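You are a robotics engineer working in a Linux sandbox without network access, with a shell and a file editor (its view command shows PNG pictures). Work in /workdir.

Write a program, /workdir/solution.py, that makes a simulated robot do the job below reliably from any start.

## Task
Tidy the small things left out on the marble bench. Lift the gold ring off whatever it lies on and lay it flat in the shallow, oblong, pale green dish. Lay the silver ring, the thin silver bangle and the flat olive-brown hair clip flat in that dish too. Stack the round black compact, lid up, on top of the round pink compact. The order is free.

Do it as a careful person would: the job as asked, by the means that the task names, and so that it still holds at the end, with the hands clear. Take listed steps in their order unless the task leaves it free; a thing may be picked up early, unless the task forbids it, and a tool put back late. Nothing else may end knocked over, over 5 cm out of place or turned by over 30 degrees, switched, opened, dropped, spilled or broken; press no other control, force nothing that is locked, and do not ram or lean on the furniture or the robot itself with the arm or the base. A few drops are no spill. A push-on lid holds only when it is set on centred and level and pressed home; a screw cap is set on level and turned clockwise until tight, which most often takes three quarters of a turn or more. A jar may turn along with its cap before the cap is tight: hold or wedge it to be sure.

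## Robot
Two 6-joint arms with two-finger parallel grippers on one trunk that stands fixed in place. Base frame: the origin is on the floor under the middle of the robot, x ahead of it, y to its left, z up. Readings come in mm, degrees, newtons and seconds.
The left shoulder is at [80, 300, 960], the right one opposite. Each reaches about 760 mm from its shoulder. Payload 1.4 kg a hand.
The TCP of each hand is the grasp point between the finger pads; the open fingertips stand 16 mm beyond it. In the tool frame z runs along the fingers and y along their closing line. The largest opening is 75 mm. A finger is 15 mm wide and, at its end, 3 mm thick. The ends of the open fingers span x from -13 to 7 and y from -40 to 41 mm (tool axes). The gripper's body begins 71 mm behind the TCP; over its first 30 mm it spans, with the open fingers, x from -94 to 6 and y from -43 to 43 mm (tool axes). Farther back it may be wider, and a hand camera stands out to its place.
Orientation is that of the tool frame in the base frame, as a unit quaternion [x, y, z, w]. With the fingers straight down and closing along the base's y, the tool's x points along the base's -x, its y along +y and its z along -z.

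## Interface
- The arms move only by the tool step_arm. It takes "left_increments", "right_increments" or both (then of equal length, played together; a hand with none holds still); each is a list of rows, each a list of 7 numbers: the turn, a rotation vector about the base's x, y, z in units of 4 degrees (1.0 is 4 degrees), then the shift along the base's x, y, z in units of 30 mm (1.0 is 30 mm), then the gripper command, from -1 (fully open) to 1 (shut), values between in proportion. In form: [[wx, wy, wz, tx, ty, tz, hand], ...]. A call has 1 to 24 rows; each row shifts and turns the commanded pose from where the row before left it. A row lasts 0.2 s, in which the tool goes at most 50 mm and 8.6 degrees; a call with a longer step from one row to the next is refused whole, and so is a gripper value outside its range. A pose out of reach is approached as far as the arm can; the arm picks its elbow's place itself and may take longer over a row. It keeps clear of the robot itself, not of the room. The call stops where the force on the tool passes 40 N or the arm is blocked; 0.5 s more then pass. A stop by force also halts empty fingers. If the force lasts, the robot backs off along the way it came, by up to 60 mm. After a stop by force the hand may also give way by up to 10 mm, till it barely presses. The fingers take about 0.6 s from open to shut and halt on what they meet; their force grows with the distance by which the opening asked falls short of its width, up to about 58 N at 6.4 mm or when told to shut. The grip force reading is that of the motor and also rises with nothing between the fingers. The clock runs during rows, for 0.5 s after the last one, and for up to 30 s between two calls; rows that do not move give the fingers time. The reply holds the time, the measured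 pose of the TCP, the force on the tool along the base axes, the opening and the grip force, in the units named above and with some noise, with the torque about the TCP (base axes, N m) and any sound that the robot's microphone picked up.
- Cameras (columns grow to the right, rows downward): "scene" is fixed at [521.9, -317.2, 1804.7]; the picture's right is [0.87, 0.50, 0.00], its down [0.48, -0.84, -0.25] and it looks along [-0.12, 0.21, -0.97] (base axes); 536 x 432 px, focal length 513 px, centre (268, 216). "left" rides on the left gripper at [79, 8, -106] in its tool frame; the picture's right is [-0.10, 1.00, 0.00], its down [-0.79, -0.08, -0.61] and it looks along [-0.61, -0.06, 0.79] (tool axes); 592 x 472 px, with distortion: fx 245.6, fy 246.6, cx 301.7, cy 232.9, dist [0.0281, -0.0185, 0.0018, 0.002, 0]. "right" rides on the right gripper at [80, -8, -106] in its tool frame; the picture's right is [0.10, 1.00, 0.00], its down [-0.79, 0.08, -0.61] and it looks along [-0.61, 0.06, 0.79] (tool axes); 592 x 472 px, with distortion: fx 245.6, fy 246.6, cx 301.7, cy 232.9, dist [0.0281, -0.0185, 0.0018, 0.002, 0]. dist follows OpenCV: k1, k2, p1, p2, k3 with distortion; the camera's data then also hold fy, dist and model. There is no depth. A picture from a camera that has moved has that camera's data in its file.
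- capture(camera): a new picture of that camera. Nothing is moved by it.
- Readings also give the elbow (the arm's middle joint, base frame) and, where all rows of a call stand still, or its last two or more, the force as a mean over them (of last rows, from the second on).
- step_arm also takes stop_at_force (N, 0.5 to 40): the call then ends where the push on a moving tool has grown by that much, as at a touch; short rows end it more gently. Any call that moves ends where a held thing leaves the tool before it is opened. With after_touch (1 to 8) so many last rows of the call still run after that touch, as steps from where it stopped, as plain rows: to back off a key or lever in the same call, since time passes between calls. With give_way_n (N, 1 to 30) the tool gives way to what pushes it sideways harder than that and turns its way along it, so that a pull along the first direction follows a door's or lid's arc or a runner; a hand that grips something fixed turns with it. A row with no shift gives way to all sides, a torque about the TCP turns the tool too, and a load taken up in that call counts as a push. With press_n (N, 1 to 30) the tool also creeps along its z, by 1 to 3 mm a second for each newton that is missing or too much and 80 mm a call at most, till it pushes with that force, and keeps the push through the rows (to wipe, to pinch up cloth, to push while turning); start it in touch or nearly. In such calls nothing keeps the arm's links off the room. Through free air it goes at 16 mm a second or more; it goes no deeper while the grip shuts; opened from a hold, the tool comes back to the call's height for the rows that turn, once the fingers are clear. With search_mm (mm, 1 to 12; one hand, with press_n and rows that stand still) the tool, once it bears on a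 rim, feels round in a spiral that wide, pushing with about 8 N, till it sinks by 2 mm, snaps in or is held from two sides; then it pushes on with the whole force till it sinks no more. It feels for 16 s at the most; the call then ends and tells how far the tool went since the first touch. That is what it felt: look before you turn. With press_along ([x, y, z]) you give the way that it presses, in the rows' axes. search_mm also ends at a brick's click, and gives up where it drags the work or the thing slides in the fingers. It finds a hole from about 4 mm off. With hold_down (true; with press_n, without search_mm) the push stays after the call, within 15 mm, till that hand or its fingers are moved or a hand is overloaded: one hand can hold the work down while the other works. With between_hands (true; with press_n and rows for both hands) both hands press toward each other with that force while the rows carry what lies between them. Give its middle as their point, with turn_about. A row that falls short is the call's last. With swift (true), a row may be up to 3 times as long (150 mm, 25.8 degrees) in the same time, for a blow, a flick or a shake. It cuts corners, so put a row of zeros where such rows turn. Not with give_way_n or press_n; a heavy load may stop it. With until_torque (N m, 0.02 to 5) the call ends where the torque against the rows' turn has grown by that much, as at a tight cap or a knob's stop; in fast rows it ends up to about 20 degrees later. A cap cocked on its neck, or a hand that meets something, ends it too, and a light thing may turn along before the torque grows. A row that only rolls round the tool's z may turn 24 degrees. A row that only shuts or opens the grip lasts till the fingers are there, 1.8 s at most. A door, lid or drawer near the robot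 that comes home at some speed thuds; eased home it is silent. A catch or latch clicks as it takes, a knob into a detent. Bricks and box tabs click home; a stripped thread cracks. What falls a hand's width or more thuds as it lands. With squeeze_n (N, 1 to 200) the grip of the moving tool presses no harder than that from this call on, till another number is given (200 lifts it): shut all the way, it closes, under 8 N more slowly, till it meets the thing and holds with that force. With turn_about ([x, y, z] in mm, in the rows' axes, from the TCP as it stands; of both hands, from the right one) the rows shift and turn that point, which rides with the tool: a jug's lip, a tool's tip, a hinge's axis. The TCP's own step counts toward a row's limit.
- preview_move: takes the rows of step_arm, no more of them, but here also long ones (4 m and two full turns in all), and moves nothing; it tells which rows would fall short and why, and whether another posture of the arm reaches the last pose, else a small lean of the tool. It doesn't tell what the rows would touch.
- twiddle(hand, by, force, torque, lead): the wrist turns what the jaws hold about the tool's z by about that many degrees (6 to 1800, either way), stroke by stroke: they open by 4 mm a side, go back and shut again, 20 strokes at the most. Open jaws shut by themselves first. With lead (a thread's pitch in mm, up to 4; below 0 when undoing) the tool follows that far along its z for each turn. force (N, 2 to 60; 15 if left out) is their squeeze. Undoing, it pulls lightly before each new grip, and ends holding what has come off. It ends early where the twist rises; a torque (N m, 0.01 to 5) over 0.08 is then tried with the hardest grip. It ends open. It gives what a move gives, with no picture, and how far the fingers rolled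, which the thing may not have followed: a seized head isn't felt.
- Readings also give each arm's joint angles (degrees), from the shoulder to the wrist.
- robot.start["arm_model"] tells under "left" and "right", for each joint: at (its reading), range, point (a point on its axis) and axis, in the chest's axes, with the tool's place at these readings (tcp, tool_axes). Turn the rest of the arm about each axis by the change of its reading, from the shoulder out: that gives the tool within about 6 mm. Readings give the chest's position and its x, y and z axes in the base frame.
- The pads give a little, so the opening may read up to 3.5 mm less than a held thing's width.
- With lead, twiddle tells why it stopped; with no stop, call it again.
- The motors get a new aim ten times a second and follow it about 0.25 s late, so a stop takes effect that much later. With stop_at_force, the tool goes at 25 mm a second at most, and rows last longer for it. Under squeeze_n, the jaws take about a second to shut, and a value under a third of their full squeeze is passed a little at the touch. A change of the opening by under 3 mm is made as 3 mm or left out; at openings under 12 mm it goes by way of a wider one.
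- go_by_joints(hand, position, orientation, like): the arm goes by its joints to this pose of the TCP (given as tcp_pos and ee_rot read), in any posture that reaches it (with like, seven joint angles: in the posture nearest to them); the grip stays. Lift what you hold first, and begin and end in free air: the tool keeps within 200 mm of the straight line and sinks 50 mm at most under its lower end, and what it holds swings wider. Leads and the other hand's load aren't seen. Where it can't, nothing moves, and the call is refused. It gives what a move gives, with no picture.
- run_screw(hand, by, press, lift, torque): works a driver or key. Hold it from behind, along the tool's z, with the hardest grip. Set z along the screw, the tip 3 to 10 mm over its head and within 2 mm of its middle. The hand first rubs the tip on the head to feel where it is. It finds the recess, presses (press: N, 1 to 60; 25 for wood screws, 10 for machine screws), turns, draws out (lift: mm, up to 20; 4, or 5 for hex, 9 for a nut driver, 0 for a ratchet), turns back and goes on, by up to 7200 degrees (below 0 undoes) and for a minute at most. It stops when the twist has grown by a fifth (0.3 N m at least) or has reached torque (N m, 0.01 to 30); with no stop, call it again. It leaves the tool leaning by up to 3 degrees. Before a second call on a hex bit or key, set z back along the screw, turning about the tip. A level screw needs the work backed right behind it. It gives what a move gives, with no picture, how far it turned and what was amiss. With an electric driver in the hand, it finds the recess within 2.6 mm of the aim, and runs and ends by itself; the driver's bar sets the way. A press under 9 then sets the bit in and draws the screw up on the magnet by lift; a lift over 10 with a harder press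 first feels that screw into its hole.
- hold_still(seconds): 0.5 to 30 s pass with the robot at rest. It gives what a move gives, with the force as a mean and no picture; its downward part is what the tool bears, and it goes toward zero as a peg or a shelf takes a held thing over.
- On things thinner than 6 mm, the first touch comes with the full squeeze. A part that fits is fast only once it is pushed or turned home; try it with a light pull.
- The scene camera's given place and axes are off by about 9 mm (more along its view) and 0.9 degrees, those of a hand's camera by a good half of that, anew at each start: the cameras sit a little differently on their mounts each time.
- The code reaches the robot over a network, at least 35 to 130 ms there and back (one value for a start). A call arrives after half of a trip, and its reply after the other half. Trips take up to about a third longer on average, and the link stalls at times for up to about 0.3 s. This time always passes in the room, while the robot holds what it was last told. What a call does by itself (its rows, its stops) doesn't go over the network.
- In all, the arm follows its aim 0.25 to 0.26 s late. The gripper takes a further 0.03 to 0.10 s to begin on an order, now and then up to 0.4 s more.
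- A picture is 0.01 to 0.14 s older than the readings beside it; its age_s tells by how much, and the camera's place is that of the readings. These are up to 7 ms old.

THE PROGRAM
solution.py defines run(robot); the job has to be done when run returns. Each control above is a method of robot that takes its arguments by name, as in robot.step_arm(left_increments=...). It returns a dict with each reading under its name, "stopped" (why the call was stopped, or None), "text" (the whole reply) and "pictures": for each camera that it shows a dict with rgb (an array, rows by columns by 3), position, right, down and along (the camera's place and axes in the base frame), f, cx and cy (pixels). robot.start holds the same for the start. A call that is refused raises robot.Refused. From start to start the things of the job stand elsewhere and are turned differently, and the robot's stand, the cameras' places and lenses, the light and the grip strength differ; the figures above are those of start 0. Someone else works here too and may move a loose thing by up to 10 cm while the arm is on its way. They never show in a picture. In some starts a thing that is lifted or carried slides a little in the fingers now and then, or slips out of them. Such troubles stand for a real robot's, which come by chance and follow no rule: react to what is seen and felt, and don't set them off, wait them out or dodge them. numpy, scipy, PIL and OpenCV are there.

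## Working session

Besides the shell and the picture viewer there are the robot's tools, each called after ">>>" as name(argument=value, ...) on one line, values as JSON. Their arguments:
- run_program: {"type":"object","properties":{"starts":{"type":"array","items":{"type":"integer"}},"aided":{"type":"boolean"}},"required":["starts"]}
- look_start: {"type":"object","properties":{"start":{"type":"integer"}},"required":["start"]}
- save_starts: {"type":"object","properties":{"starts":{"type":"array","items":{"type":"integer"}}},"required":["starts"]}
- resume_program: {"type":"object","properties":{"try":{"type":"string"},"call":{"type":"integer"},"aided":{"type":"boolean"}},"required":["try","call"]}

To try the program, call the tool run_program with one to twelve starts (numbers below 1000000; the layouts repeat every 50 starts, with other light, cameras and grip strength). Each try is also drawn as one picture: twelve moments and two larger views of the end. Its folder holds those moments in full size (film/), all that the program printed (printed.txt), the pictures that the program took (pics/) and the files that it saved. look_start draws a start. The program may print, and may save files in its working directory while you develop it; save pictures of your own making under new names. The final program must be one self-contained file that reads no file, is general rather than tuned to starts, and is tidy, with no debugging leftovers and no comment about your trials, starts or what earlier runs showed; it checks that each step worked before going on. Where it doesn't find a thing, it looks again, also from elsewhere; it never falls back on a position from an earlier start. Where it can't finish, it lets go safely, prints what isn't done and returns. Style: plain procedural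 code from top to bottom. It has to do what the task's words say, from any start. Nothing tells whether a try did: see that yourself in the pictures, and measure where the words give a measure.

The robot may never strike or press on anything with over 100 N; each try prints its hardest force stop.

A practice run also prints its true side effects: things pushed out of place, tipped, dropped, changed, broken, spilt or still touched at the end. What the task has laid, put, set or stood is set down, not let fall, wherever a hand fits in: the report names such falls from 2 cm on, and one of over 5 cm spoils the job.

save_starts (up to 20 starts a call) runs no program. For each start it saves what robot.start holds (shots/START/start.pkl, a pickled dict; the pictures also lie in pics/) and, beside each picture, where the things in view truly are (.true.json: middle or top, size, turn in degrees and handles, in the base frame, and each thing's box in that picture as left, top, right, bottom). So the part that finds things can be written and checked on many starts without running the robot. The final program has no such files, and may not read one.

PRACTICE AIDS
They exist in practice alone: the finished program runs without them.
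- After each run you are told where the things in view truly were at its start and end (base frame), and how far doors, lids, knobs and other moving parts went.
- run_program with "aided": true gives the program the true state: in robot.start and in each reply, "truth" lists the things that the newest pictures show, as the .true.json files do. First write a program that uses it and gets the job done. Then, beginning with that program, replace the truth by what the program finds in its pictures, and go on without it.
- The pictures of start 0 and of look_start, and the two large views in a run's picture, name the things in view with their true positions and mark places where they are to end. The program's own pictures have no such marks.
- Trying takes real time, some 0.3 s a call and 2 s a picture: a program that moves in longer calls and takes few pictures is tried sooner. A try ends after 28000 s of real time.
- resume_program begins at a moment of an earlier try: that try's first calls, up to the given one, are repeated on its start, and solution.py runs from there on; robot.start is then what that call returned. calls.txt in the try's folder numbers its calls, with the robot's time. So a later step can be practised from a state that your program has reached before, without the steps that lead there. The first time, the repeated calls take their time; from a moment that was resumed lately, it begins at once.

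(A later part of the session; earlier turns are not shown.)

```bash
cd /workdir; wc -l dev/core.py; sed -n 1,420p dev/core.py
```

```text
1205 dev/core.py
"""Tidy the marble bench: the rings, the bangle and the hair clip go into the green dish,
and the black compact goes onto the pink one.

The scene camera gives a map of the bench top. Each hand picture is matched to the marble's
veins on that map, which tells where the hand really is. All places are in the map's frame.
Lengths are in mm and angles in radians, unless a name or a comment says otherwise.
"""
from types import SimpleNamespace

import cv2
import numpy as np
from scipy.spatial.transform import Rotation

BENCH = 850.0           # height of the bench top
CELL = 1.5              # size of a map cell
FULL_OPENING = 75.0
CARRY = 36.0            # height over the bench at which things are carried
DISH_FLOOR = 4.0        # height of the dish's floor
DISH_ROOM = (65.0, 40.0)    # half sizes of the flat part of that floor
UP = np.array([0.0, 0.0, 1.0])
SIDES = {"left": 1, "right": -1}
JOBS = ("bangle", "clip", "silver", "gold", "black")

# half: half length and width; corner: corner radius; tall: height (at each end, for the clip);
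# dome: how far the side bulges; wall: wall thickness of a hollow thing;
# mix: weights of lightness, redness and yellowness that make the thing stand out, by contrast.
THINGS = {
    "dish": dict(label="green dish", half=(75, 50), corner=10, tall=(16, 16), dome=1.0, wall=5,
                 mix=(0, -1, 0), contrast=0.08),
    "pink": dict(label="pink compact", half=(35, 35), corner=35, tall=(18, 18), dome=0.7,
                 mix=(0, 1, 0), contrast=0.2),
    "black": dict(label="black compact", half=(35, 35), corner=35, tall=(18, 18), dome=0.7,
                  mix=(-1, 0, 0), contrast=0.5, squeeze=22),
    "clip": dict(label="hair clip", half=(30, 6.2), corner=3, tall=(3.5, 11.5), dome=0.5,
                 mix=(-0.35, 0, 1), contrast=0.22, squeeze=18),
    "bangle": dict(label="bangle", half=(33, 33), corner=33, tall=(9, 9), dome=1.6, wall=2.2,
                   mix=(-1, 0, 0), contrast=0.12, squeeze=14),
    "gold": dict(label="gold ring", half=(11, 11), corner=11, tall=(6, 6), dome=1.5,
                 mix=(-0.6, 0, 0.8), contrast=0.18, squeeze=18),
    "silver": dict(label="silver ring", half=(11.5, 11.5), corner=11.5, tall=(7, 7), dome=2.0,
                   mix=(-1, 0, 0), contrast=0.17, squeeze=18),
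}

# Sections of a finger: distance behind its tip along the tool's z, width, thickness.
FINGER = ((0, 10, 2.5), (13, 18, 5), (27, 28, 8.5), (68, 78, 40))


# ---------------------------------------------------------------- geometry

def turn(vector):
    return Rotation.from_rotvec(vector).as_matrix()


def turn_of(matrix):
    return Rotation.from_matrix(matrix).as_rotvec()


def dot(a, b):
    return (a * b).sum(-1)


def length(vector):
    return np.linalg.norm(vector, axis=-1)


def unit(vector):
    return vector / (length(vector)[..., None] + 1e-9)


def level(angle):
    """The level unit vector with this heading."""
    return np.stack([np.cos(angle), np.sin(angle), np.zeros(np.shape(angle))], -1)


def wrapped(angle):
    return (angle + np.pi) % (2 * np.pi) - np.pi


def tool_axes(heading, lean):
    """Axes of a tool that closes along a level line and leans out along its heading."""
    side = level(heading + np.pi / 2)
    along = level(heading) * np.sin(lean) - UP * np.cos(lean)
    return np.stack([np.cross(side, along), side, along], -1)


def combinations(*values):
    return np.stack(np.meshgrid(*values, indexing="ij"), -1).reshape(-1, len(values))


def in_frame_of(pose, points):
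    """Level coordinates of points along and across a pose (x, y, z, yaw)."""
    x, y = points[..., 0] - pose[0], points[..., 1] - pose[1]
    c, s = np.cos(pose[3]), np.sin(pose[3])
    return c * x + s * y, c * y - s * x


def outside(name, pose, points):
    """How far points lie outside a thing's outline, seen from above; negative within."""
    thing = THINGS[name]
    u, v = in_frame_of(pose, points)
    u = np.abs(u) - thing["half"][0] + thing["corner"]
    v = np.abs(v) - thing["half"][1] + thing["corner"]
    return np.hypot(np.maximum(u, 0), np.maximum(v, 0)) + np.minimum(np.maximum(u, v), 0) - thing["corner"]


def gap_to(name, pose, points):
    """Level distance from points to a thing, which for a hollow one is to its wall."""
    gap = outside(name, pose, points)
    wall = THINGS[name].get("wall")
    return gap if wall is None else np.maximum(gap, -gap - wall)


def is_round(name):
    return THINGS[name]["corner"] == THINGS[name]["half"][0]


def outline(name, poses):
    """Points round a thing's foot, their outward normals and its height there, for each pose."""
    thing = THINGS[name]
    (a, b), r = thing["half"], thing["corner"]
    if is_round(name):
        normals = level(np.linspace(0, 2 * np.pi, 20 if r < 20 else 36, endpoint=False))
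        points = r * normals
    else:
        points, normals = [], []
        for quarter in range(4):
            out, on = level(quarter * np.pi / 2), level((quarter + 1) * np.pi / 2)
            far, wide = (a, b) if quarter % 2 == 0 else (b, a)
            count = max(2, round(10 * wide / a))
            for share in (2 * np.arange(count) + 1) / count - 1:
                points.append(out * far + on * share * (wide - r))
                normals.append(out)
            points.append(out * (far - r) + on * (wide - r) + unit(out + on) * r)
            normals.append(unit(out + on))
        points, normals = np.array(points), np.array(normals)
    spin = turn(poses[:, 3:] * UP).transpose(0, 2, 1)
    return poses[:, None, :3] + points @ spin, normals @ spin, np.interp(points[:, 0], (-a, a), thing["tall"])


def finger_section(back, opening, side):
    """Corners of a finger's section, in the tool's axes from the middle between the tips."""
    wide, thick = (np.interp(back, *np.array(FINGER).T[[0, k]]) for k in (1, 2))
    return [(x, side * (opening / 2 + y), -back) for x in (0, -wide) for y in (0, thick)]


# ---------------------------------------------------------------- the arms

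def describe_arm(start, hand):
    model, chest = start["arm_model"][hand], np.array(start["chest position"])
    point, roll = np.array(model["point"]) + chest, np.array(model["axis"][6])
    wrist = point[6] + roll * dot(point[5] - point[6], roll)
    tcp, axes = np.array(model["tcp"]) + chest, np.array(model["tool_axes"]).T
    read_tcp, read_axes = read_pose(start, hand)
    camera = view_of(start["pictures"][hand])
    arm = SimpleNamespace(
        name=hand, base=np.array([*point[0, :2], point[1, 2]]), offset=length(point[1, :2] - point[0, :2]),
        upper=length(point[3] - point[1]), fore=length(point[4] - point[3]), neck=length(wrist - point[4]),
        wrist=(wrist - tcp) @ axes, camera_place=(camera.place - read_tcp) @ read_axes,
        camera_axes=read_axes.T @ camera.axes, command=(read_tcp, read_axes), opening=FULL_OPENING,
        sightings=[], errors=np.zeros(len(ERROR_SIZES)), parked=False, calibrated=False)
    arm.tips = np.array([5.0, 0.0, 16.0]) - arm.camera_place
    arm.flex_limit = posture(arm, tcp, axes).flex + np.radians(model["range"][4][1] - model["at"][4])
    return arm


def read_pose(readings, hand):
    return np.array(readings[hand + "_tcp_pos"]), Rotation.from_quat(readings[hand + "_ee_rot"]).as_matrix()


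def posture(arm, tcp, axes):
    """The joints' axes and places, and the angles that limit the reach, for poses of the tool."""
    wrist, along = tcp + axes @ arm.wrist, axes[..., 2]
    out = unit((wrist - arm.base) * [1, 1, 0])
    side = np.cross(UP, out)
    neck = unit(along - side * dot(along, side)[..., None])
    shoulder, knuckle, across = arm.base + out * arm.offset, wrist - neck * arm.neck, np.cross(neck, side)
    span = length(knuckle - shoulder)
    bend = np.arccos(np.clip((span ** 2 - arm.upper ** 2 - arm.fore ** 2) / (2 * arm.upper * arm.fore), -1, 1))
    rise = (np.arctan2((knuckle - shoulder)[..., 2], dot(knuckle - shoulder, out))
            + np.arctan2(arm.fore * np.sin(bend), arm.upper + arm.fore * np.cos(bend)))
    elbow = shoulder + arm.upper * (out * np.cos(rise)[..., None] + UP * np.sin(rise)[..., None])
    return SimpleNamespace(
        joints=[(UP + 0 * out, arm.base), (side, shoulder), (side, elbow), (side, knuckle),
                (across, wrist), (along, wrist)],
        levers=[dot(wrist - shoulder, out) / 400, dot(wrist - elbow, out) / 250],
        spare=arm.upper + arm.fore - span, out=out,
        flex=rise - bend - np.arctan2(neck[..., 2], dot(neck, out)),
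        roll=np.arctan2(dot(axes[..., 1], across), -dot(axes[..., 0], across)))


def in_reach(arm, tcp, axes, spare):
    pose = posture(arm, tcp, axes)
    return (pose.spare > spare) & (pose.flex < arm.flex_limit - 0.05) & (np.abs(pose.roll) < 1.9)


# Expected sizes of what sets the true hand apart from its readings: six joint offsets, two sags,
# the camera mount's shift and turn, and the map's shift, turn and scale.
ERROR_SIZES = np.array([0.035] * 6 + [0.012] * 2 + [6.0] * 3 + [0.01] * 3 + [20.0, 20.0, 0.017, 0.013])


def error_effects(arm, tcp, axes):
    """The shift and turn of the hand camera for a unit of each of those errors."""
    camera, pose = tcp + axes @ arm.camera_place, posture(arm, tcp, axes)
    none, from_middle = 0 * camera, camera - [500, 0, BENCH]
    effects = [(np.cross(axis, camera - point), axis) for axis, point in pose.joints]
    effects += [tuple(part * lever[..., None] for part in effects[k + 1]) for k, lever in enumerate(pose.levers)]
    effects += [(axes[..., k], none) for k in range(3)] + [(none, axes[..., k]) for k in range(3)]
    effects += [(none + [1, 0, 0], none), (none + [0, 1, 0], none),
                (np.cross(UP, from_middle), none + UP), (from_middle, none)]
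    return np.stack([np.concatenate(effect, -1) for effect in effects], -1)


def spread(shift, degrees):
    return np.diag([shift ** 2] * 3 + [np.radians(degrees) ** 2] * 3)


def fit_errors(arm, tcp, axes):
    """Fit the arm's errors to its sightings, trusting those near this pose most; give the covariance."""
    normal, weighted = np.diag(ERROR_SIZES ** -2.0), np.zeros(len(ERROR_SIZES))
    for seen in arm.sightings:
        away = length(seen.tcp - tcp) / 100 + length(turn_of(seen.axes @ axes.T)) / 0.5
        weight = seen.effects.T @ np.linalg.inv(seen.covariance + spread(0.3 + away, 0.1 + 0.2 * away))
        normal, weighted = normal + weight @ seen.effects, weighted + weight @ seen.error
    covariance = np.linalg.inv(normal)
    arm.errors = covariance @ weighted
    return covariance


def as_true(arm, tcp, axes):
    """Where the middle between the fingertips really is, and the true axes, at these readings."""
    error = error_effects(arm, tcp, axes) @ arm.errors
    true_axes = turn(error[..., 3:]) @ axes
    return tcp + axes @ arm.camera_place + error[..., :3] + true_axes @ arm.tips * (1 + arm.errors[-1]), true_axes


def as_read(arm, tips, true_axes):
    """The readings at which the fingertips really have this pose."""
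    tcp, axes = tips - true_axes @ (arm.camera_place + arm.tips), true_axes
    for _ in range(3):
        got, got_axes = as_true(arm, tcp, axes)
        tcp, axes = tcp + tips - got, true_axes @ np.swapaxes(got_axes, -1, -2) @ axes
    return tcp, axes


# ---------------------------------------------------------------- pictures

def blur(image, sigma):
    return cv2.GaussianBlur(image, (0, 0), sigma, borderType=cv2.BORDER_REPLICATE)


def disc(radius):
    return cv2.getStructuringElement(cv2.MORPH_ELLIPSE, (2 * radius + 1, 2 * radius + 1))


def view_of(picture):
    """A picture as lightness, redness and yellowness (all logarithmic), with its camera."""
    u, _, v = np.linalg.svd(np.array([picture["right"], picture["down"], picture["along"]], float).T)
    rgb = np.asarray(picture["rgb"], np.float32)
    red, green, blue = cv2.split(np.log(blur(rgb, 0.6) + 4))
    return SimpleNamespace(
        grey=rgb.mean(2), tones=np.dstack([(red + green + blue) / 3, red - green, (red + green) / 2 - blue]),
        free=np.ones(rgb.shape[:2], np.float32), place=np.array(picture["position"], float), axes=u @ v,
        focal=np.array([picture["f"], picture.get("fy", picture["f"])], float),
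        centre=np.array([picture["cx"], picture["cy"]]) - 0.5,
        lens=np.array(picture.get("dist", np.zeros(5)), float), close=False)


def pixels_of(view, local):
    """Pixels of points that are given in the camera's own axes."""
    depth = np.maximum(local[..., 2], 1e-3)
    x, y = np.clip(local[..., 0] / depth, -2, 2), np.clip(local[..., 1] / depth, -2, 2)
    k1, k2, p1, p2 = view.lens[:4]
    r2 = np.minimum(x * x + y * y, 3)
    gain = 1 + r2 * (k1 + r2 * k2)
    pixels = np.stack([x * gain + 2 * p1 * x * y + p2 * (r2 + 2 * x * x),
                       y * gain + 2 * p2 * x * y + p1 * (r2 + 2 * y * y)], -1) * view.focal + view.centre
    return np.where(local[..., 2:] > 1, pixels, -1000.0)


def project(view, points):
    return pixels_of(view, (points - view.place) @ view.axes)


def sample(image, pixels):
    """The image's values at any array of pixels; zero outside it."""
    count = pixels.size // 2
    rows = np.zeros((count // 512 + 1, 512, 2), np.float32)
    rows.reshape(-1, 2)[:count] = pixels.reshape(-1, 2)
    values = cv2.remap(image, rows, None, cv2.INTER_LINEAR)
    return values.reshape(-1, *image.shape[2:])[:count].reshape(*pixels.shape[:-1], *image.shape[2:])


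def balance(view, points):
    """Make the view's tones relative to the marble, which most of these points lie on."""
    pixels = project(view, points)
    tones = sample(view.tones, pixels)[sample(view.free, pixels) > 0.99]
    tones = tones[np.hypot(tones[:, 1] - 0.03, tones[:, 2] - 0.07) < 0.22]
    if len(tones) < 30:
        tones = view.tones[view.free > 0][::23]
    view.tones = view.tones - np.median(tones[tones[:, 0] > np.percentile(tones[:, 0], 80) - 0.3], 0)


def colours(tones):
    light, red, yellow = np.moveaxis(tones, -1, 0)
    return dict(
        marble=(np.abs(red) < 0.08) & (yellow > -0.09) & (yellow < 0.17) & (light > -0.65),
        dish=(red < -0.08) & (red > -0.4) & (yellow < 0.03) & (light > -1.15),
        pink=(red > 0.2) & (yellow < 0.2) & (light > -0.75),
        black=(light < -0.5) & (red > -0.12) & (red < 0.3) & (yellow < 0.1),
        clip=(yellow > 0.15) & (red > -0.12) & (red < 0.24) & (light < 0.05),
        gold=(yellow > 0.1) & (red > -0.2),
        silver=(red < 0.12) & (red > -0.33) & (yellow < 0.12) & (yellow > -0.2) & (light > -1.5))


def mask_gripper(view, arm, opening):
    hidden = np.zeros(view.grey.shape, np.uint8)
    for side in (-1, 1):
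        for near, far in zip(FINGER, FINGER[1:]):
            corners = finger_section(near[0], opening, side) + finger_section(far[0], opening, side)
            pixels = pixels_of(view, (arm.tips + corners) @ arm.camera_axes)
            cv2.fillConvexPoly(hidden, cv2.convexHull(pixels.round().astype(np.int32)), 1)
    hidden[int(pixels[:, 1].min() + 0.4 * np.ptp(pixels[:, 1])):] = 1
    view.free = 1 - cv2.dilate(hidden, disc(3 if arm.calibrated else 20)).astype(np.float32)


def measure_fingertips(arm, views, opening):
    """The vector from the camera to the middle between the open fingertips, or None.
    The brightest of several pictures is taken at each pixel, so the fingers stand out."""
    view = views[0]
    grey = np.max([blur(v.grey, 0.6) / np.percentile(v.grey[:260], 75) for v in views], 0)
    matrix = np.array([[view.focal[0], 0, view.centre[0]], [0, view.focal[1], view.centre[1]], [0, 0, 1]])
    rows, targets = [], []
    for side in (-1, 1):
        offset = np.array([0, side * (opening / 2 + 1), 0])
        left, top = (pixels_of(view, (arm.tips + offset) @ arm.camera_axes) - [50, 55]).astype(int)
        box = cv2.resize(grey[top:top + 120, left:left + 100], None, fx=4, fy=4, interpolation=cv2.INTER_CUBIC)
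        dark = box < (np.percentile(box, 4) + np.median(box[:160])) / 2
        _, labels = cv2.connectedComponents(cv2.morphologyEx(dark.astype(np.uint8), cv2.MORPH_OPEN, disc(3)))
        finger = labels == 1 + np.bincount(labels[-1], minlength=2)[1:].argmax()
        ys, xs = np.nonzero(finger)
        if len(ys) < 500 or ys.min() < 20:
            return None
        x, y = int(xs[ys < ys.min() + 6].mean()), ys.min()
        around = box[y - 16:y + 50, max(x - 24, 0):x + 24]
        edge = (np.percentile(around, 8) + np.median(around[:10])) / 2
        ys, xs = np.nonzero((cv2.dilate(finger.astype(np.uint8), disc(5)) > 0) & (box < edge))
        y = np.sort(ys)[8]
        tip = np.array([left, top]) + (np.array([xs[ys < y + 10].mean(), y]) + 0.5) / 4 - 0.5
        ray = arm.camera_axes @ unit(np.append(cv2.undistortPoints(tip[None, None], matrix, view.lens), 1))
        rows.append(np.eye(3) - np.outer(ray, ray))
        targets.append(-rows[-1] @ offset)
    rows, targets = np.vstack(rows), np.concatenate(targets)
    tips = np.linalg.lstsq(rows, targets, rcond=None)[0]
    return tips if length(rows @ tips - targets) < 1.3 and length(tips - arm.tips) < 25 else None


# ---------------------------------------------------------------- the map, and matching to it

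def make_map(view):
    """The scene picture laid onto the bench top, with the bare marble and the bench's front edge."""
    xs, ys = np.arange(220, 950, CELL), np.arange(-620, 620, CELL)
    points = combinations(xs, ys, [BENCH]).reshape(len(xs), len(ys), 3)
    balance(view, points[(points[..., 0] > 480) & (np.abs(points[..., 1]) < 400)][::5])
    pixels = project(view, points)
    shown = cv2.erode((sample(view.free, pixels) > 0.99).astype(np.uint8), disc(2)) > 0
    tones = sample(view.tones, pixels)
    smooth = blur(tones, 1.2)
    marble = (shown & colours(smooth)["marble"] & (smooth[..., 0] > -0.45)).astype(np.uint8)
    _, labels, sizes, _ = cv2.connectedComponentsWithStats(cv2.morphologyEx(marble, cv2.MORPH_OPEN, disc(4)))
    marble = labels == 1 + sizes[1:, 4].argmax()
    first = marble.argmax(0)
    columns = np.nonzero((first > 6) & shown[np.maximum(first - 6, 0), np.arange(len(ys))])[0]
    edge = [0.0, np.median(xs[first[columns]])]
    for band in (20, 8, 4):
        near = columns[np.abs(xs[first[columns]] - np.polyval(edge, ys[columns])) < band]
        edge = np.polyfit(ys[near], xs[first[near]], 1)
    inward = points[..., 0] - np.polyval(edge, points[..., 1])
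    return SimpleNamespace(
        points=points, light=tones[..., 0].copy(), edge=edge, occupied=shown & ~marble & (inward > 8),
        bare=cv2.erode((marble & (inward > 0)).astype(np.uint8), disc(3)).astype(np.float32))


def from_edge(chart, points):
    return points[..., 0] - np.polyval(chart.edge, points[..., 1])


def map_window(chart, view, stride):
    """The part of the map that a hand camera sees well."""
    reach = np.clip(2.2 * (view.place[2] - BENCH) + 50, 170, 360)
    middle = view.place[:2] + unit(view.axes[:2, 2]) * reach * 0.45 - chart.points[0, 0, :2]
    low = np.clip((middle - reach) / CELL, 0, np.array(chart.bare.shape) - 30).astype(int)
    high = np.maximum((middle + reach) / CELL, low + 30).astype(int)
    part = slice(low[0], high[0], stride), slice(low[1], high[1], stride)
    return chart.points[part], blur(chart.light, 0.45 * stride - 0.35)[part], chart.bare[part]


def veins(light, mask, fine, coarse):
    """Band-passed lightness within a mask."""
    sharp, broad = (blur(light * mask, sigma) / (blur(mask, sigma) + 1e-4) for sigma in (fine, coarse))
    return np.clip(sharp - broad, -0.1, 0.1) * mask


def laid_on_map(view, place, axes, points):
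    """A hand picture's lightness, its bare marble and the length of its pixels, at map points."""
    offsets = points - place
    pixels = pixels_of(view, offsets @ axes)
    coarseness = dot(offsets, offsets) / max(place[2] - BENCH, 10) / view.focal[0]
    return sample(view.light, pixels), (sample(view.bare, pixels) > 0.99).astype(np.float32), coarseness


def rough_matches(chart, view):
    """The likeliest camera poses, from a coarse search round the view's own pose."""
    points, light, bare = map_window(chart, view, 3)
    size, margin = 3 * CELL, 13
    pattern = cv2.copyMakeBorder(veins(light, bare, 3.5 / size, 14 / size), *[margin] * 4, cv2.BORDER_CONSTANT)
    ray = unit(view.axes[:, 2] * [1, 1, 0]) * 0.9 - UP
    aim = view.place + ray * (view.place[2] - BENCH)
    angles, matches = np.radians([-6, -3, 0, 3, 6]), []
    for *spin, higher in combinations(angles, angles, angles, [-14, 0, 14]):
        turned = turn(spin) @ ray
```

```bash
cd /workdir; sed -n 420,820p dev/core.py
```

```text
        turned = turn(spin) @ ray
        place, axes = aim + turned * (view.place[2] + higher - BENCH) / turned[2], turn(spin) @ view.axes
        seen, mask, coarseness = laid_on_map(view, place, axes, points)
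        mask = mask * (coarseness < 7)
        seen = veins(seen, mask, 3.5 / size, 14 / size)
        energy = (cv2.matchTemplate(pattern ** 2, mask, cv2.TM_CCORR) + 0.02) * ((seen ** 2).sum() + 0.02)
        fit = cv2.matchTemplate(pattern, seen, cv2.TM_CCORR) / np.sqrt(energy)
        shift = (np.array(np.unravel_index(fit.argmax(), fit.shape)) - margin) * size
        matches.append((fit.max(), place + [*shift, 0], axes))
    return [match[1:] for match in sorted(matches, key=lambda match: -match[0])[:3]]


def fine_match(chart, view, place, axes, prior):
    """Move the camera till its picture's veins lie on the map's: correlation, pose and information."""
    for stride, fine, coarse in ((3, 5.0, 20), (2, 3.0, 12), (1, 1.7, 8)):
        points, light, bare = map_window(chart, view, stride)
        size = stride * CELL
        for _ in range(6):
            seen, mask, coarseness = laid_on_map(view, place, axes, points)
            mask = mask * bare * (coarseness < 5 * fine)
            inner = cv2.erode(mask, disc(1)) > 0
            if inner.sum() * size ** 2 < 1500:
                return 0.0, place, axes, None
            weight = 1 / (1 + (coarseness[inner] / (1.5 * fine)) ** 2)
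            a, b = veins(seen, mask, 1.15 * fine / size, coarse / size), veins(light, mask, fine / size, coarse / size)
            a, b = (v / np.float32(np.sqrt(np.average(v[inner] ** 2, weights=weight)) + 1e-6) for v in (a, b))
            gx, gy = (slope[inner] for slope in np.gradient((a + b) / 2, size))
            offsets = points[inner] - place
            normal = np.stack([gx, gy, -(gx * offsets[:, 0] + gy * offsets[:, 1]) / offsets[:, 2]], 1)
            slopes = np.hstack([normal, np.cross(offsets, normal)])
            misfit = (blur((a - b) ** 2 * mask, 2 * fine / size) / (blur(mask, 2 * fine / size) + 1e-4))[inner]
            noise = np.median(misfit) + 1e-3
            trust = weight / (1 + misfit / (3 * noise)) ** 2 * size ** 2 / (8 * np.pi * fine ** 2 * noise)
            information = slopes.T * trust @ slopes
            moved = np.concatenate([place - view.place, turn_of(axes @ view.axes.T)])
            step = 1.3 * np.linalg.solve(information + prior, slopes.T * trust @ (a - b)[inner] - prior @ moved)
            place, axes = place + step[:3], turn(step[3:]) @ axes
            if length(step[:3]) + 100 * length(step[3:]) < 0.06 * fine:
                break
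    return np.average((a * b)[inner], weights=weight), place, axes, information


def look(world, arm):
    """Take a hand picture and match it to the map, which also sharpens the fit of the arm's errors."""
    world.read.update(world.robot.hold_still(seconds=0.5))
    view = view_of(world.robot.capture(camera=arm.name)["pictures"][arm.name])
    view.close = True
    read_place, read_axes = view.place, view.axes
    axes = read_axes @ arm.camera_axes.T
    tcp = read_place - axes @ arm.camera_place
    effects = error_effects(arm, tcp, axes)
    doubt = effects @ fit_errors(arm, tcp, axes) @ effects.T + spread(1.5, 0.4)
    expected = effects @ arm.errors
    view.place, view.axes = read_place + expected[:3], turn(expected[3:]) @ read_axes
    mask_gripper(view, arm, world.read[arm.name + "_gripper_width"])
    points, _, bare = map_window(world.chart, view, 3)
    balance(view, points[bare > 0])
    view.light = blur(view.tones[..., 0], 0.7)
    marble = colours(np.dstack([view.light, blur(view.tones[..., 1:], 1.5)]))["marble"].astype(np.uint8)
    view.bare = cv2.erode(cv2.morphologyEx(marble, cv2.MORPH_CLOSE, disc(1)), disc(4)) * view.free

    def match(starts):
        return max((fine_match(world.chart, view, *start, np.linalg.inv(doubt)) for start in starts),
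                   key=lambda result: result[0])

    fit, place, true_axes, information = match([(view.place, view.axes)]) if arm.sightings else (0, 0, 0, 0)
    if fit < 0.55 and view.place[2] > BENCH + 110:
        fit, place, true_axes, information = match(rough_matches(world.chart, view))
    if fit >= 0.55:
        error = np.concatenate([place - read_place, turn_of(true_axes @ read_axes.T)])
        if (error - expected) @ np.linalg.solve(doubt, error - expected) < 30:
            covariance = np.linalg.inv(information + np.linalg.inv(spread(50, 10)))
            arm.sightings.append(SimpleNamespace(tcp=tcp, axes=axes, effects=effects, error=error,
                                                 covariance=covariance))
            fit_errors(arm, tcp, axes)
            error = effects @ arm.errors
            view.place, view.axes = read_place + error[:3], turn(error[3:]) @ read_axes
    return view


# ---------------------------------------------------------------- finding things

def support(world, name, points):
    """Height of what a thing with its middle at these points would lie on."""
    height = np.full(points.shape[:-1], BENCH)
    for under, top, margin in (("dish", DISH_FLOOR, -5), ("pink", 18, 0), ("black", 18, 0)):
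        if under in world.at and name in JOBS and name != under and (under != "black" or is_ring(name)):
            pose = world.at[under]
            height = np.where(outside(under, pose, points) < margin, np.maximum(height, pose[2] + top), height)
    return height


def is_ring(name):
    return name in ("gold", "silver")


def silhouette(view, name, poses):
    """The points of a thing that make its outline in a view, with their normals and heights."""
    foot, normals, tall = outline(name, poses)
    dome, to_camera = THINGS[name]["dome"], view.place - foot
    outward, upward = dome * to_camera[..., 2], -tall / 2 * dot(normals, to_camera)
    size = np.hypot(outward, upward) + 1e-9
    rim = foot + normals * (dome * (outward / size - 1))[..., None] + UP * (tall / 2 * (1 + upward / size))[..., None]
    return rim, normals, foot, tall


def hide(view, name, pose):
    """Leave out of the view what a solid thing at this pose covers."""
    pixels = project(view, silhouette(view, name, pose[None])[0][0])
    covered = cv2.fillConvexPoly(np.zeros(view.free.shape, np.uint8), cv2.convexHull(pixels.astype(np.int32)), 1)
    view.free = view.free * (1 - cv2.dilate(covered, disc(3)))


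def edge_scores(view, name, poses, gap, softness=1.0):
    """How well a thing's outline fits the picture at each pose, from -1 to 1."""
    thing, scores = THINGS[name], []
    image = view.tones @ np.float32(thing["mix"])

    def step(inner, outer):
        return np.tanh((sample(image, inner) - sample(image, outer)) / (thing["contrast"] * softness))

    for part in np.array_split(poses, 1 + len(poses) // 4000):
        rim, normals, foot, tall = silhouette(view, name, part)
        pixels = project(view, rim)
        along = project(view, rim + np.cross(UP, normals)) - pixels
        inward = unit(along[..., ::-1] * [1, -1]) * gap
        score = step(pixels + inward, pixels - inward)
        if name == "bangle":
            near_side = dot(normals, view.place - foot) > 0
            hole = project(view, foot - normals * thing["wall"] + UP * (tall * near_side)[..., None])
            thin, middle = length(hole - pixels)[..., None] < 2 * gap, (hole + pixels) / 2
            outer = step(np.where(thin, middle, pixels + inward), pixels - inward)
            inner = step(np.where(thin, middle, hole - inward), hole + inward)
            score = 0.6 * np.minimum(outer, inner) + 0.2 * (outer + inner)
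        elif is_ring(name) and view.close:
            mouth = project(view, foot - normals * 2.3 + UP * tall[:, None])
            score = (score + step(mouth + inward, mouth - inward)) / 2 if name == "silver" else score
        elif name == "silver":
            score = np.minimum(score, np.roll(score, score.shape[1] // 2, 1)) * 0.7 + score * 0.3
        shown = sample(view.free, pixels - 2 * inward) * sample(view.free, pixels + inward) > 0.99
        scores.append((score * shown).sum(1) / np.maximum(shown.sum(1), 0.6 * shown.shape[1]))
    return np.concatenate(scores)


def refine(view, name, pose, reach):
    """The best-fitting pose within reach of this one, and its score."""
    for step in (reach / 4, reach / 12, reach / 36):
        shifts = np.arange(-4, 5) * step
        turns = [0] if is_round(name) else shifts[::2] / THINGS[name]["half"][0]
        poses = pose + combinations(shifts, shifts, [0], turns)
        pose = poses[edge_scores(view, name, poses, 1.6 if step > 1 else 1.2, 2.5).argmax()]
    return pose, edge_scores(view, name, pose[None], 1.8)[0]


def likeness(world, view, name, pose):
    """From 0 to 1: the thing's colour lies within this outline, and a surface to lie on around it."""
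    rim, normals, foot, tall = (part[0] if part.ndim == 3 else part for part in silhouette(view, name, pose[None]))

    def share(points, kinds):
        pixels = project(view, points)
        shown = sample(view.free, pixels) > 0.99
        found = colours(sample(view.tones, pixels[shown]))
        return np.any([found[kind] for kind in kinds], 0).mean() if shown.sum() > 3 else 1.0

    around = rim + normals * 6
    for other, there in world.at.items():
        if other in JOBS and other != name:
            around = around[gap_to(other, there, around) > 5]
    surfaces = {"marble", "dish", "pink"} - {name}
    top, middle = foot + UP * tall[:, None] * 0.8, pose[:3] + UP * tall.mean() * 0.7
    if name == "gold":
        on_pink = share(around, ["pink"]) > 0.6
        body = 1.0 if on_pink else 1.6 * share(top - normals * 1.5, ["gold"])
    elif name in ("silver", "bangle"):
        body = share(top - normals * 1.5, ["silver"] if name == "silver" else ["silver", "pink"])
    else:
        body = share(np.vstack([middle + (top - middle) * part for part in (0.55, 0.75)]), [name])
        body *= 1.4 if name == "dish" else 1
    return np.clip((body - 0.3) / 0.5, 0, 1) * np.clip((share(around, surfaces) - 0.3) / 0.45, 0, 1)


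def find(world, view, name, near=None, reach=12.0):
    """The pose of a thing in a view, near a given pose or anywhere on the bench, or None."""
    thing, step = THINGS[name], 2.0 if name in JOBS[:4] else 3.0
    if near is None:
        spots = combinations(np.arange(250, 830, step), np.arange(-600, 600, step), [BENCH])
        from_arm = np.hypot(spots[:, 0] - 60, np.abs(spots[:, 1]) - 300)
        spots = spots[(from_edge(world.chart, spots) > 2) & (from_arm < 740)]
        turns = np.radians(np.arange(0, 180, 9))
    else:
        shifts = np.arange(-reach, reach + 0.1, step)
        spots = near[:3] + combinations(shifts, shifts, [0])
        turns = near[3] + np.radians(np.arange(-18, 19, 6))
    spots[:, 2] = support(world, name, spots)
    pixels = project(view, spots + UP * np.mean(thing["tall"]) * 0.7)
    if near is None:
        likely = sample(cv2.erode(view.free, disc(10), borderValue=0), pixels) > 0.5
        if name in ("dish", "pink", "black", "clip"):
            own = colours(view.tones)[name].astype(np.float32)
            likely &= sample(blur(own, 1 if name == "clip" else 7), pixels) > (0.3 if name == "dish" else 0.6)
        spots = spots[likely]
    if is_ring(name):
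        for other in {"gold", "silver", "clip", "bangle", "dish"} & set(world.at) - {name}:
            spots = spots[gap_to(other, world.at[other], spots) > (2 if view.close else 7)]
    if not len(spots):
        return None
    poses = np.vstack([np.c_[spots, np.full(len(spots), yaw)] for yaw in ([0.0] if is_round(name) else turns)])
    gap = max(1.5, 0.6 * step * view.focal[0] / length(spots.mean(0) - view.place))
    scores = edge_scores(view, name, poses, gap)
    best, best_score = None, 0.2 if name == "bangle" else 0.4
    for _ in range(3 if near is not None else 40 if is_ring(name) else 8):
        if scores.max() < 0.5 * best_score:
            break
        pose = poses[scores.argmax()]
        scores[length(poses[:, :2] - pose[:2]) < max(thing["half"][1], 10)] = -1
        if likeness(world, view, name, pose) < 0.2:
            continue
        for flip in (0, np.pi) if name == "clip" else (0,):
            fitted, score = refine(view, name, pose + [0, 0, 0, flip], 4.0)
            score *= likeness(world, view, name, fitted)
            doubted = any(name == other and length(fitted[:2] - spot) < 8 for other, spot in world.mistaken)
            if score > best_score and not (doubted and not view.close):
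                best, best_score = fitted, score
    return best


def spot(world, view, name, reach=12.0):
    """Look for a thing near where it was last seen, and note where it is. True if it is there."""
    pose = find(world, view, name, world.at[name], reach)
    if pose is not None:
        world.at[name] = pose
    return pose is not None


def is_stacked(world):
    return {"black", "pink"} <= set(world.at) and length(world.at["black"][:2] - world.at["pink"][:2]) < 25


def survey(world):
    """With both arms out of the way, map the bench and find all things in the scene picture."""
    for arm in world.arms.values():
        park(world, arm)
    view = view_of(world.robot.capture(camera="scene")["pictures"]["scene"])
    world.chart = make_map(view)
    covered = is_stacked(world) and spot(world, view, "black", 4.0)
    missing = [name for name in THINGS if not (covered and name in ("pink", "black"))]
    for name in [name for name in missing if name in world.at]:
        if spot(world, view, name, 8.0):
            missing.remove(name)
        else:
            del world.at[name]
    for name in missing:
        pose = find(world, view, name)
        if pose is not None:
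            world.at[name] = pose
    clutter = world.chart.occupied.copy()
    for name, pose in world.at.items():
        clutter &= outside(name, pose, world.chart.points) > 14
    clutter = cv2.morphologyEx(clutter.astype(np.uint8), cv2.MORPH_OPEN, disc(4))
    world.chart.room = cv2.distanceTransform(1 - clutter, cv2.DIST_L2, 5) * np.float32(CELL)


# ---------------------------------------------------------------- moving

def drive(world, arm, tcp, axes, step=25.0, **options):
    """Take the commanded pose there in a straight line, easing in and out. False if cut short."""
    pose = posture(arm, tcp, axes)
    tcp = tcp - pose.out * 1.1 * max(0.0, 2.5 - pose.spare)
    shift, spin = tcp - arm.command[0], np.degrees(turn_of(axes @ arm.command[1].T))
    count = int(np.ceil(max(length(shift) / step, length(spin) / 6)))
    ramp = min(count, 3)
    shares = np.convolve(np.ones(count) / count, np.ones(ramp) / ramp) if count else np.zeros(1)
    grip = 1 - 2 * arm.opening / FULL_OPENING
    rows = [[*map(float, share * spin / 4), *map(float, share * shift / 30), grip] for share in shares]
    arm.parked = False
    for part in np.array_split(rows, 1 + (len(rows) - 1) // 24):
        reply = world.robot.step_arm(**{arm.name + "_increments": part.tolist()}, **options)
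        world.read.update(reply)
        if reply["stopped"] or "out of reach" in reply["text"]:
            arm.command = read_pose(world.read, arm.name)
            return False
    arm.command = tcp, axes
    return True


def set_opening(world, arm, opening, **options):
    arm.opening = float(np.clip(opening, 0, FULL_OPENING))
    drive(world, arm, *arm.command, **options)


def tips_now(world, arm):
    return as_true(arm, *read_pose(world.read, arm.name))[0]


def go(world, arm, tips, axes, step=25.0):
    """Move the fingertips there, allowing for the friction that keeps the arm short in height."""
    fit_errors(arm, *as_read(arm, tips, axes))
    tcp, read_axes = as_read(arm, tips, axes)
    rise = tips[2] - tips_now(world, arm)[2]
    return drive(world, arm, tcp + UP * np.interp(rise, (-25, 0, 25), (-4, -1, 7)), read_axes, step)


def steer(world, arm, tips, axes, step=2.5):
    """Shift the command by what the fingertips still lack of this place. Gives what then remains."""
    tcp, read_axes = as_read(arm, tips, axes)
    lead = arm.command[0] + tips - tips_now(world, arm) - tcp
    drive(world, arm, tcp + np.clip(lead, [-9, -9, -16], [9, 9, 16]), read_axes, step)
    return tips - tips_now(world, arm)


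def line_up(world, arm, tips, axes, tolerance):
    """Steer till the fingertips are within a tolerance along the closing line, and near otherwise."""
    miss = tips - tips_now(world, arm)
    for _ in range(6):
        if abs(dot(miss, axes[:, 1])) < tolerance and length(miss[:2]) < 3.5 and -4 < miss[2] < 3:
            break
        miss = steer(world, arm, tips, axes)
    return abs(dot(miss, axes[:, 1]))


def touch_down(world, arm, tips, axes):
    """Lower the hand till it rests lightly, near the height of tips. Gives by how much it stays above."""
    height, pressed = tips_now(world, arm)[2], 0.0
    for _ in range(6):
        drive(world, arm, arm.command[0] - UP * 4, arm.command[1], 2.5)
        sunk = height - tips_now(world, arm)[2]
        height, pressed = height - sunk, max(0.0, pressed + 4 - sunk) if sunk < 3 else 0.0
        if pressed > (4.5 if height < tips[2] + 2.5 else 11):
            break
    drive(world, arm, arm.command[0] + UP * (pressed + 1), arm.command[1])
    return height - tips[2]


def rise(world, arm, height, step=12.0):
    """Lift the fingertips straight up to a height over the bench."""
    tips, axes = as_true(arm, *read_pose(world.read, arm.name))
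    if tips[2] > BENCH + height - 3:
        return True
    return go(world, arm, np.array([*tips[:2], BENCH + height]), axes, step)


def park(world, arm):
    """Swing the arm out to its side, where it hides nothing from the scene camera."""
    if not arm.parked:
        rise(world, arm, 90, 20.0)
        heading = SIDES[arm.name] * 1.0
        arm.opening = FULL_OPENING
        tcp = np.array([*(arm.base + 230 * level(heading))[:2], BENCH + 150])
        arm.parked = drive(world, arm, tcp, tool_axes(heading, 0.35), 35.0)


def hover(world, arm, tips, heading, lean, up, step=25.0):
    """Go to a height above a place, standing back from it the more the higher that is."""
    for other in world.arms.values():
        if other is not arm:
            park(world, other)
    back = unit((tips - arm.base) * [1, 1, 0]) * 0.35 * max(0.0, up - 24)
    return go(world, arm, tips + UP * up - back, tool_axes(heading, lean), step)


def heading_to(arm, points):
    return np.arctan2(points[..., 1] - arm.base[1], points[..., 0] - arm.base[0])


def look_at(world, arm, point, up):
    """Take a hand picture of a place on the bench from a height."""
    point = np.array([*point[:2], BENCH])
    if not arm.parked:
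        rise(world, arm, 70)
    lean = np.interp(length((point - arm.base)[:2]), (500, 640), (0.35, 0.7))
    hover(world, arm, point, heading_to(arm, point), lean, up, 35.0)
    return look(world, arm)


def calibrate(world, arm):
    """Look at the bench from a few places, to learn where the fingertips and the camera really are."""
    views = []
    for inward, y in ((130, 270), (100, 90), (170, 180), (80, 330), (190, 40)):
        y = y * SIDES[arm.name]
        views.append(look_at(world, arm, [np.polyval(world.chart.edge, y) + inward, y], 130))
        if len(arm.sightings) >= 2:
            tips = measure_fingertips(arm, views, world.read[arm.name + "_gripper_width"])
            if tips is not None:
                arm.tips, arm.calibrated = tips, True
                return


# ---------------------------------------------------------------- planning

def ahead_of_tips(lean):
    """How far ahead of the fingertips' lowest corner a thing's middle is best gripped."""
    return np.interp(lean, (0, 0.8), (4.5, 1.0))


def clearance(world, name, points, with_clutter=True):
    """For each set of points, the least distance to the bench's things other than the named one."""
    gap = np.full(points.shape[:-1], 99.0)
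    if with_clutter:
        cells = ((points[..., :2] - world.chart.points[0, 0, :2]) / CELL)[..., ::-1]
        room = sample(world.chart.room, np.clip(cells, 0, np.array(world.chart.room.shape[::-1]) - 1))
        gap = np.maximum(room, (points[..., 2] - BENCH - 30) / 12).astype(float)
```

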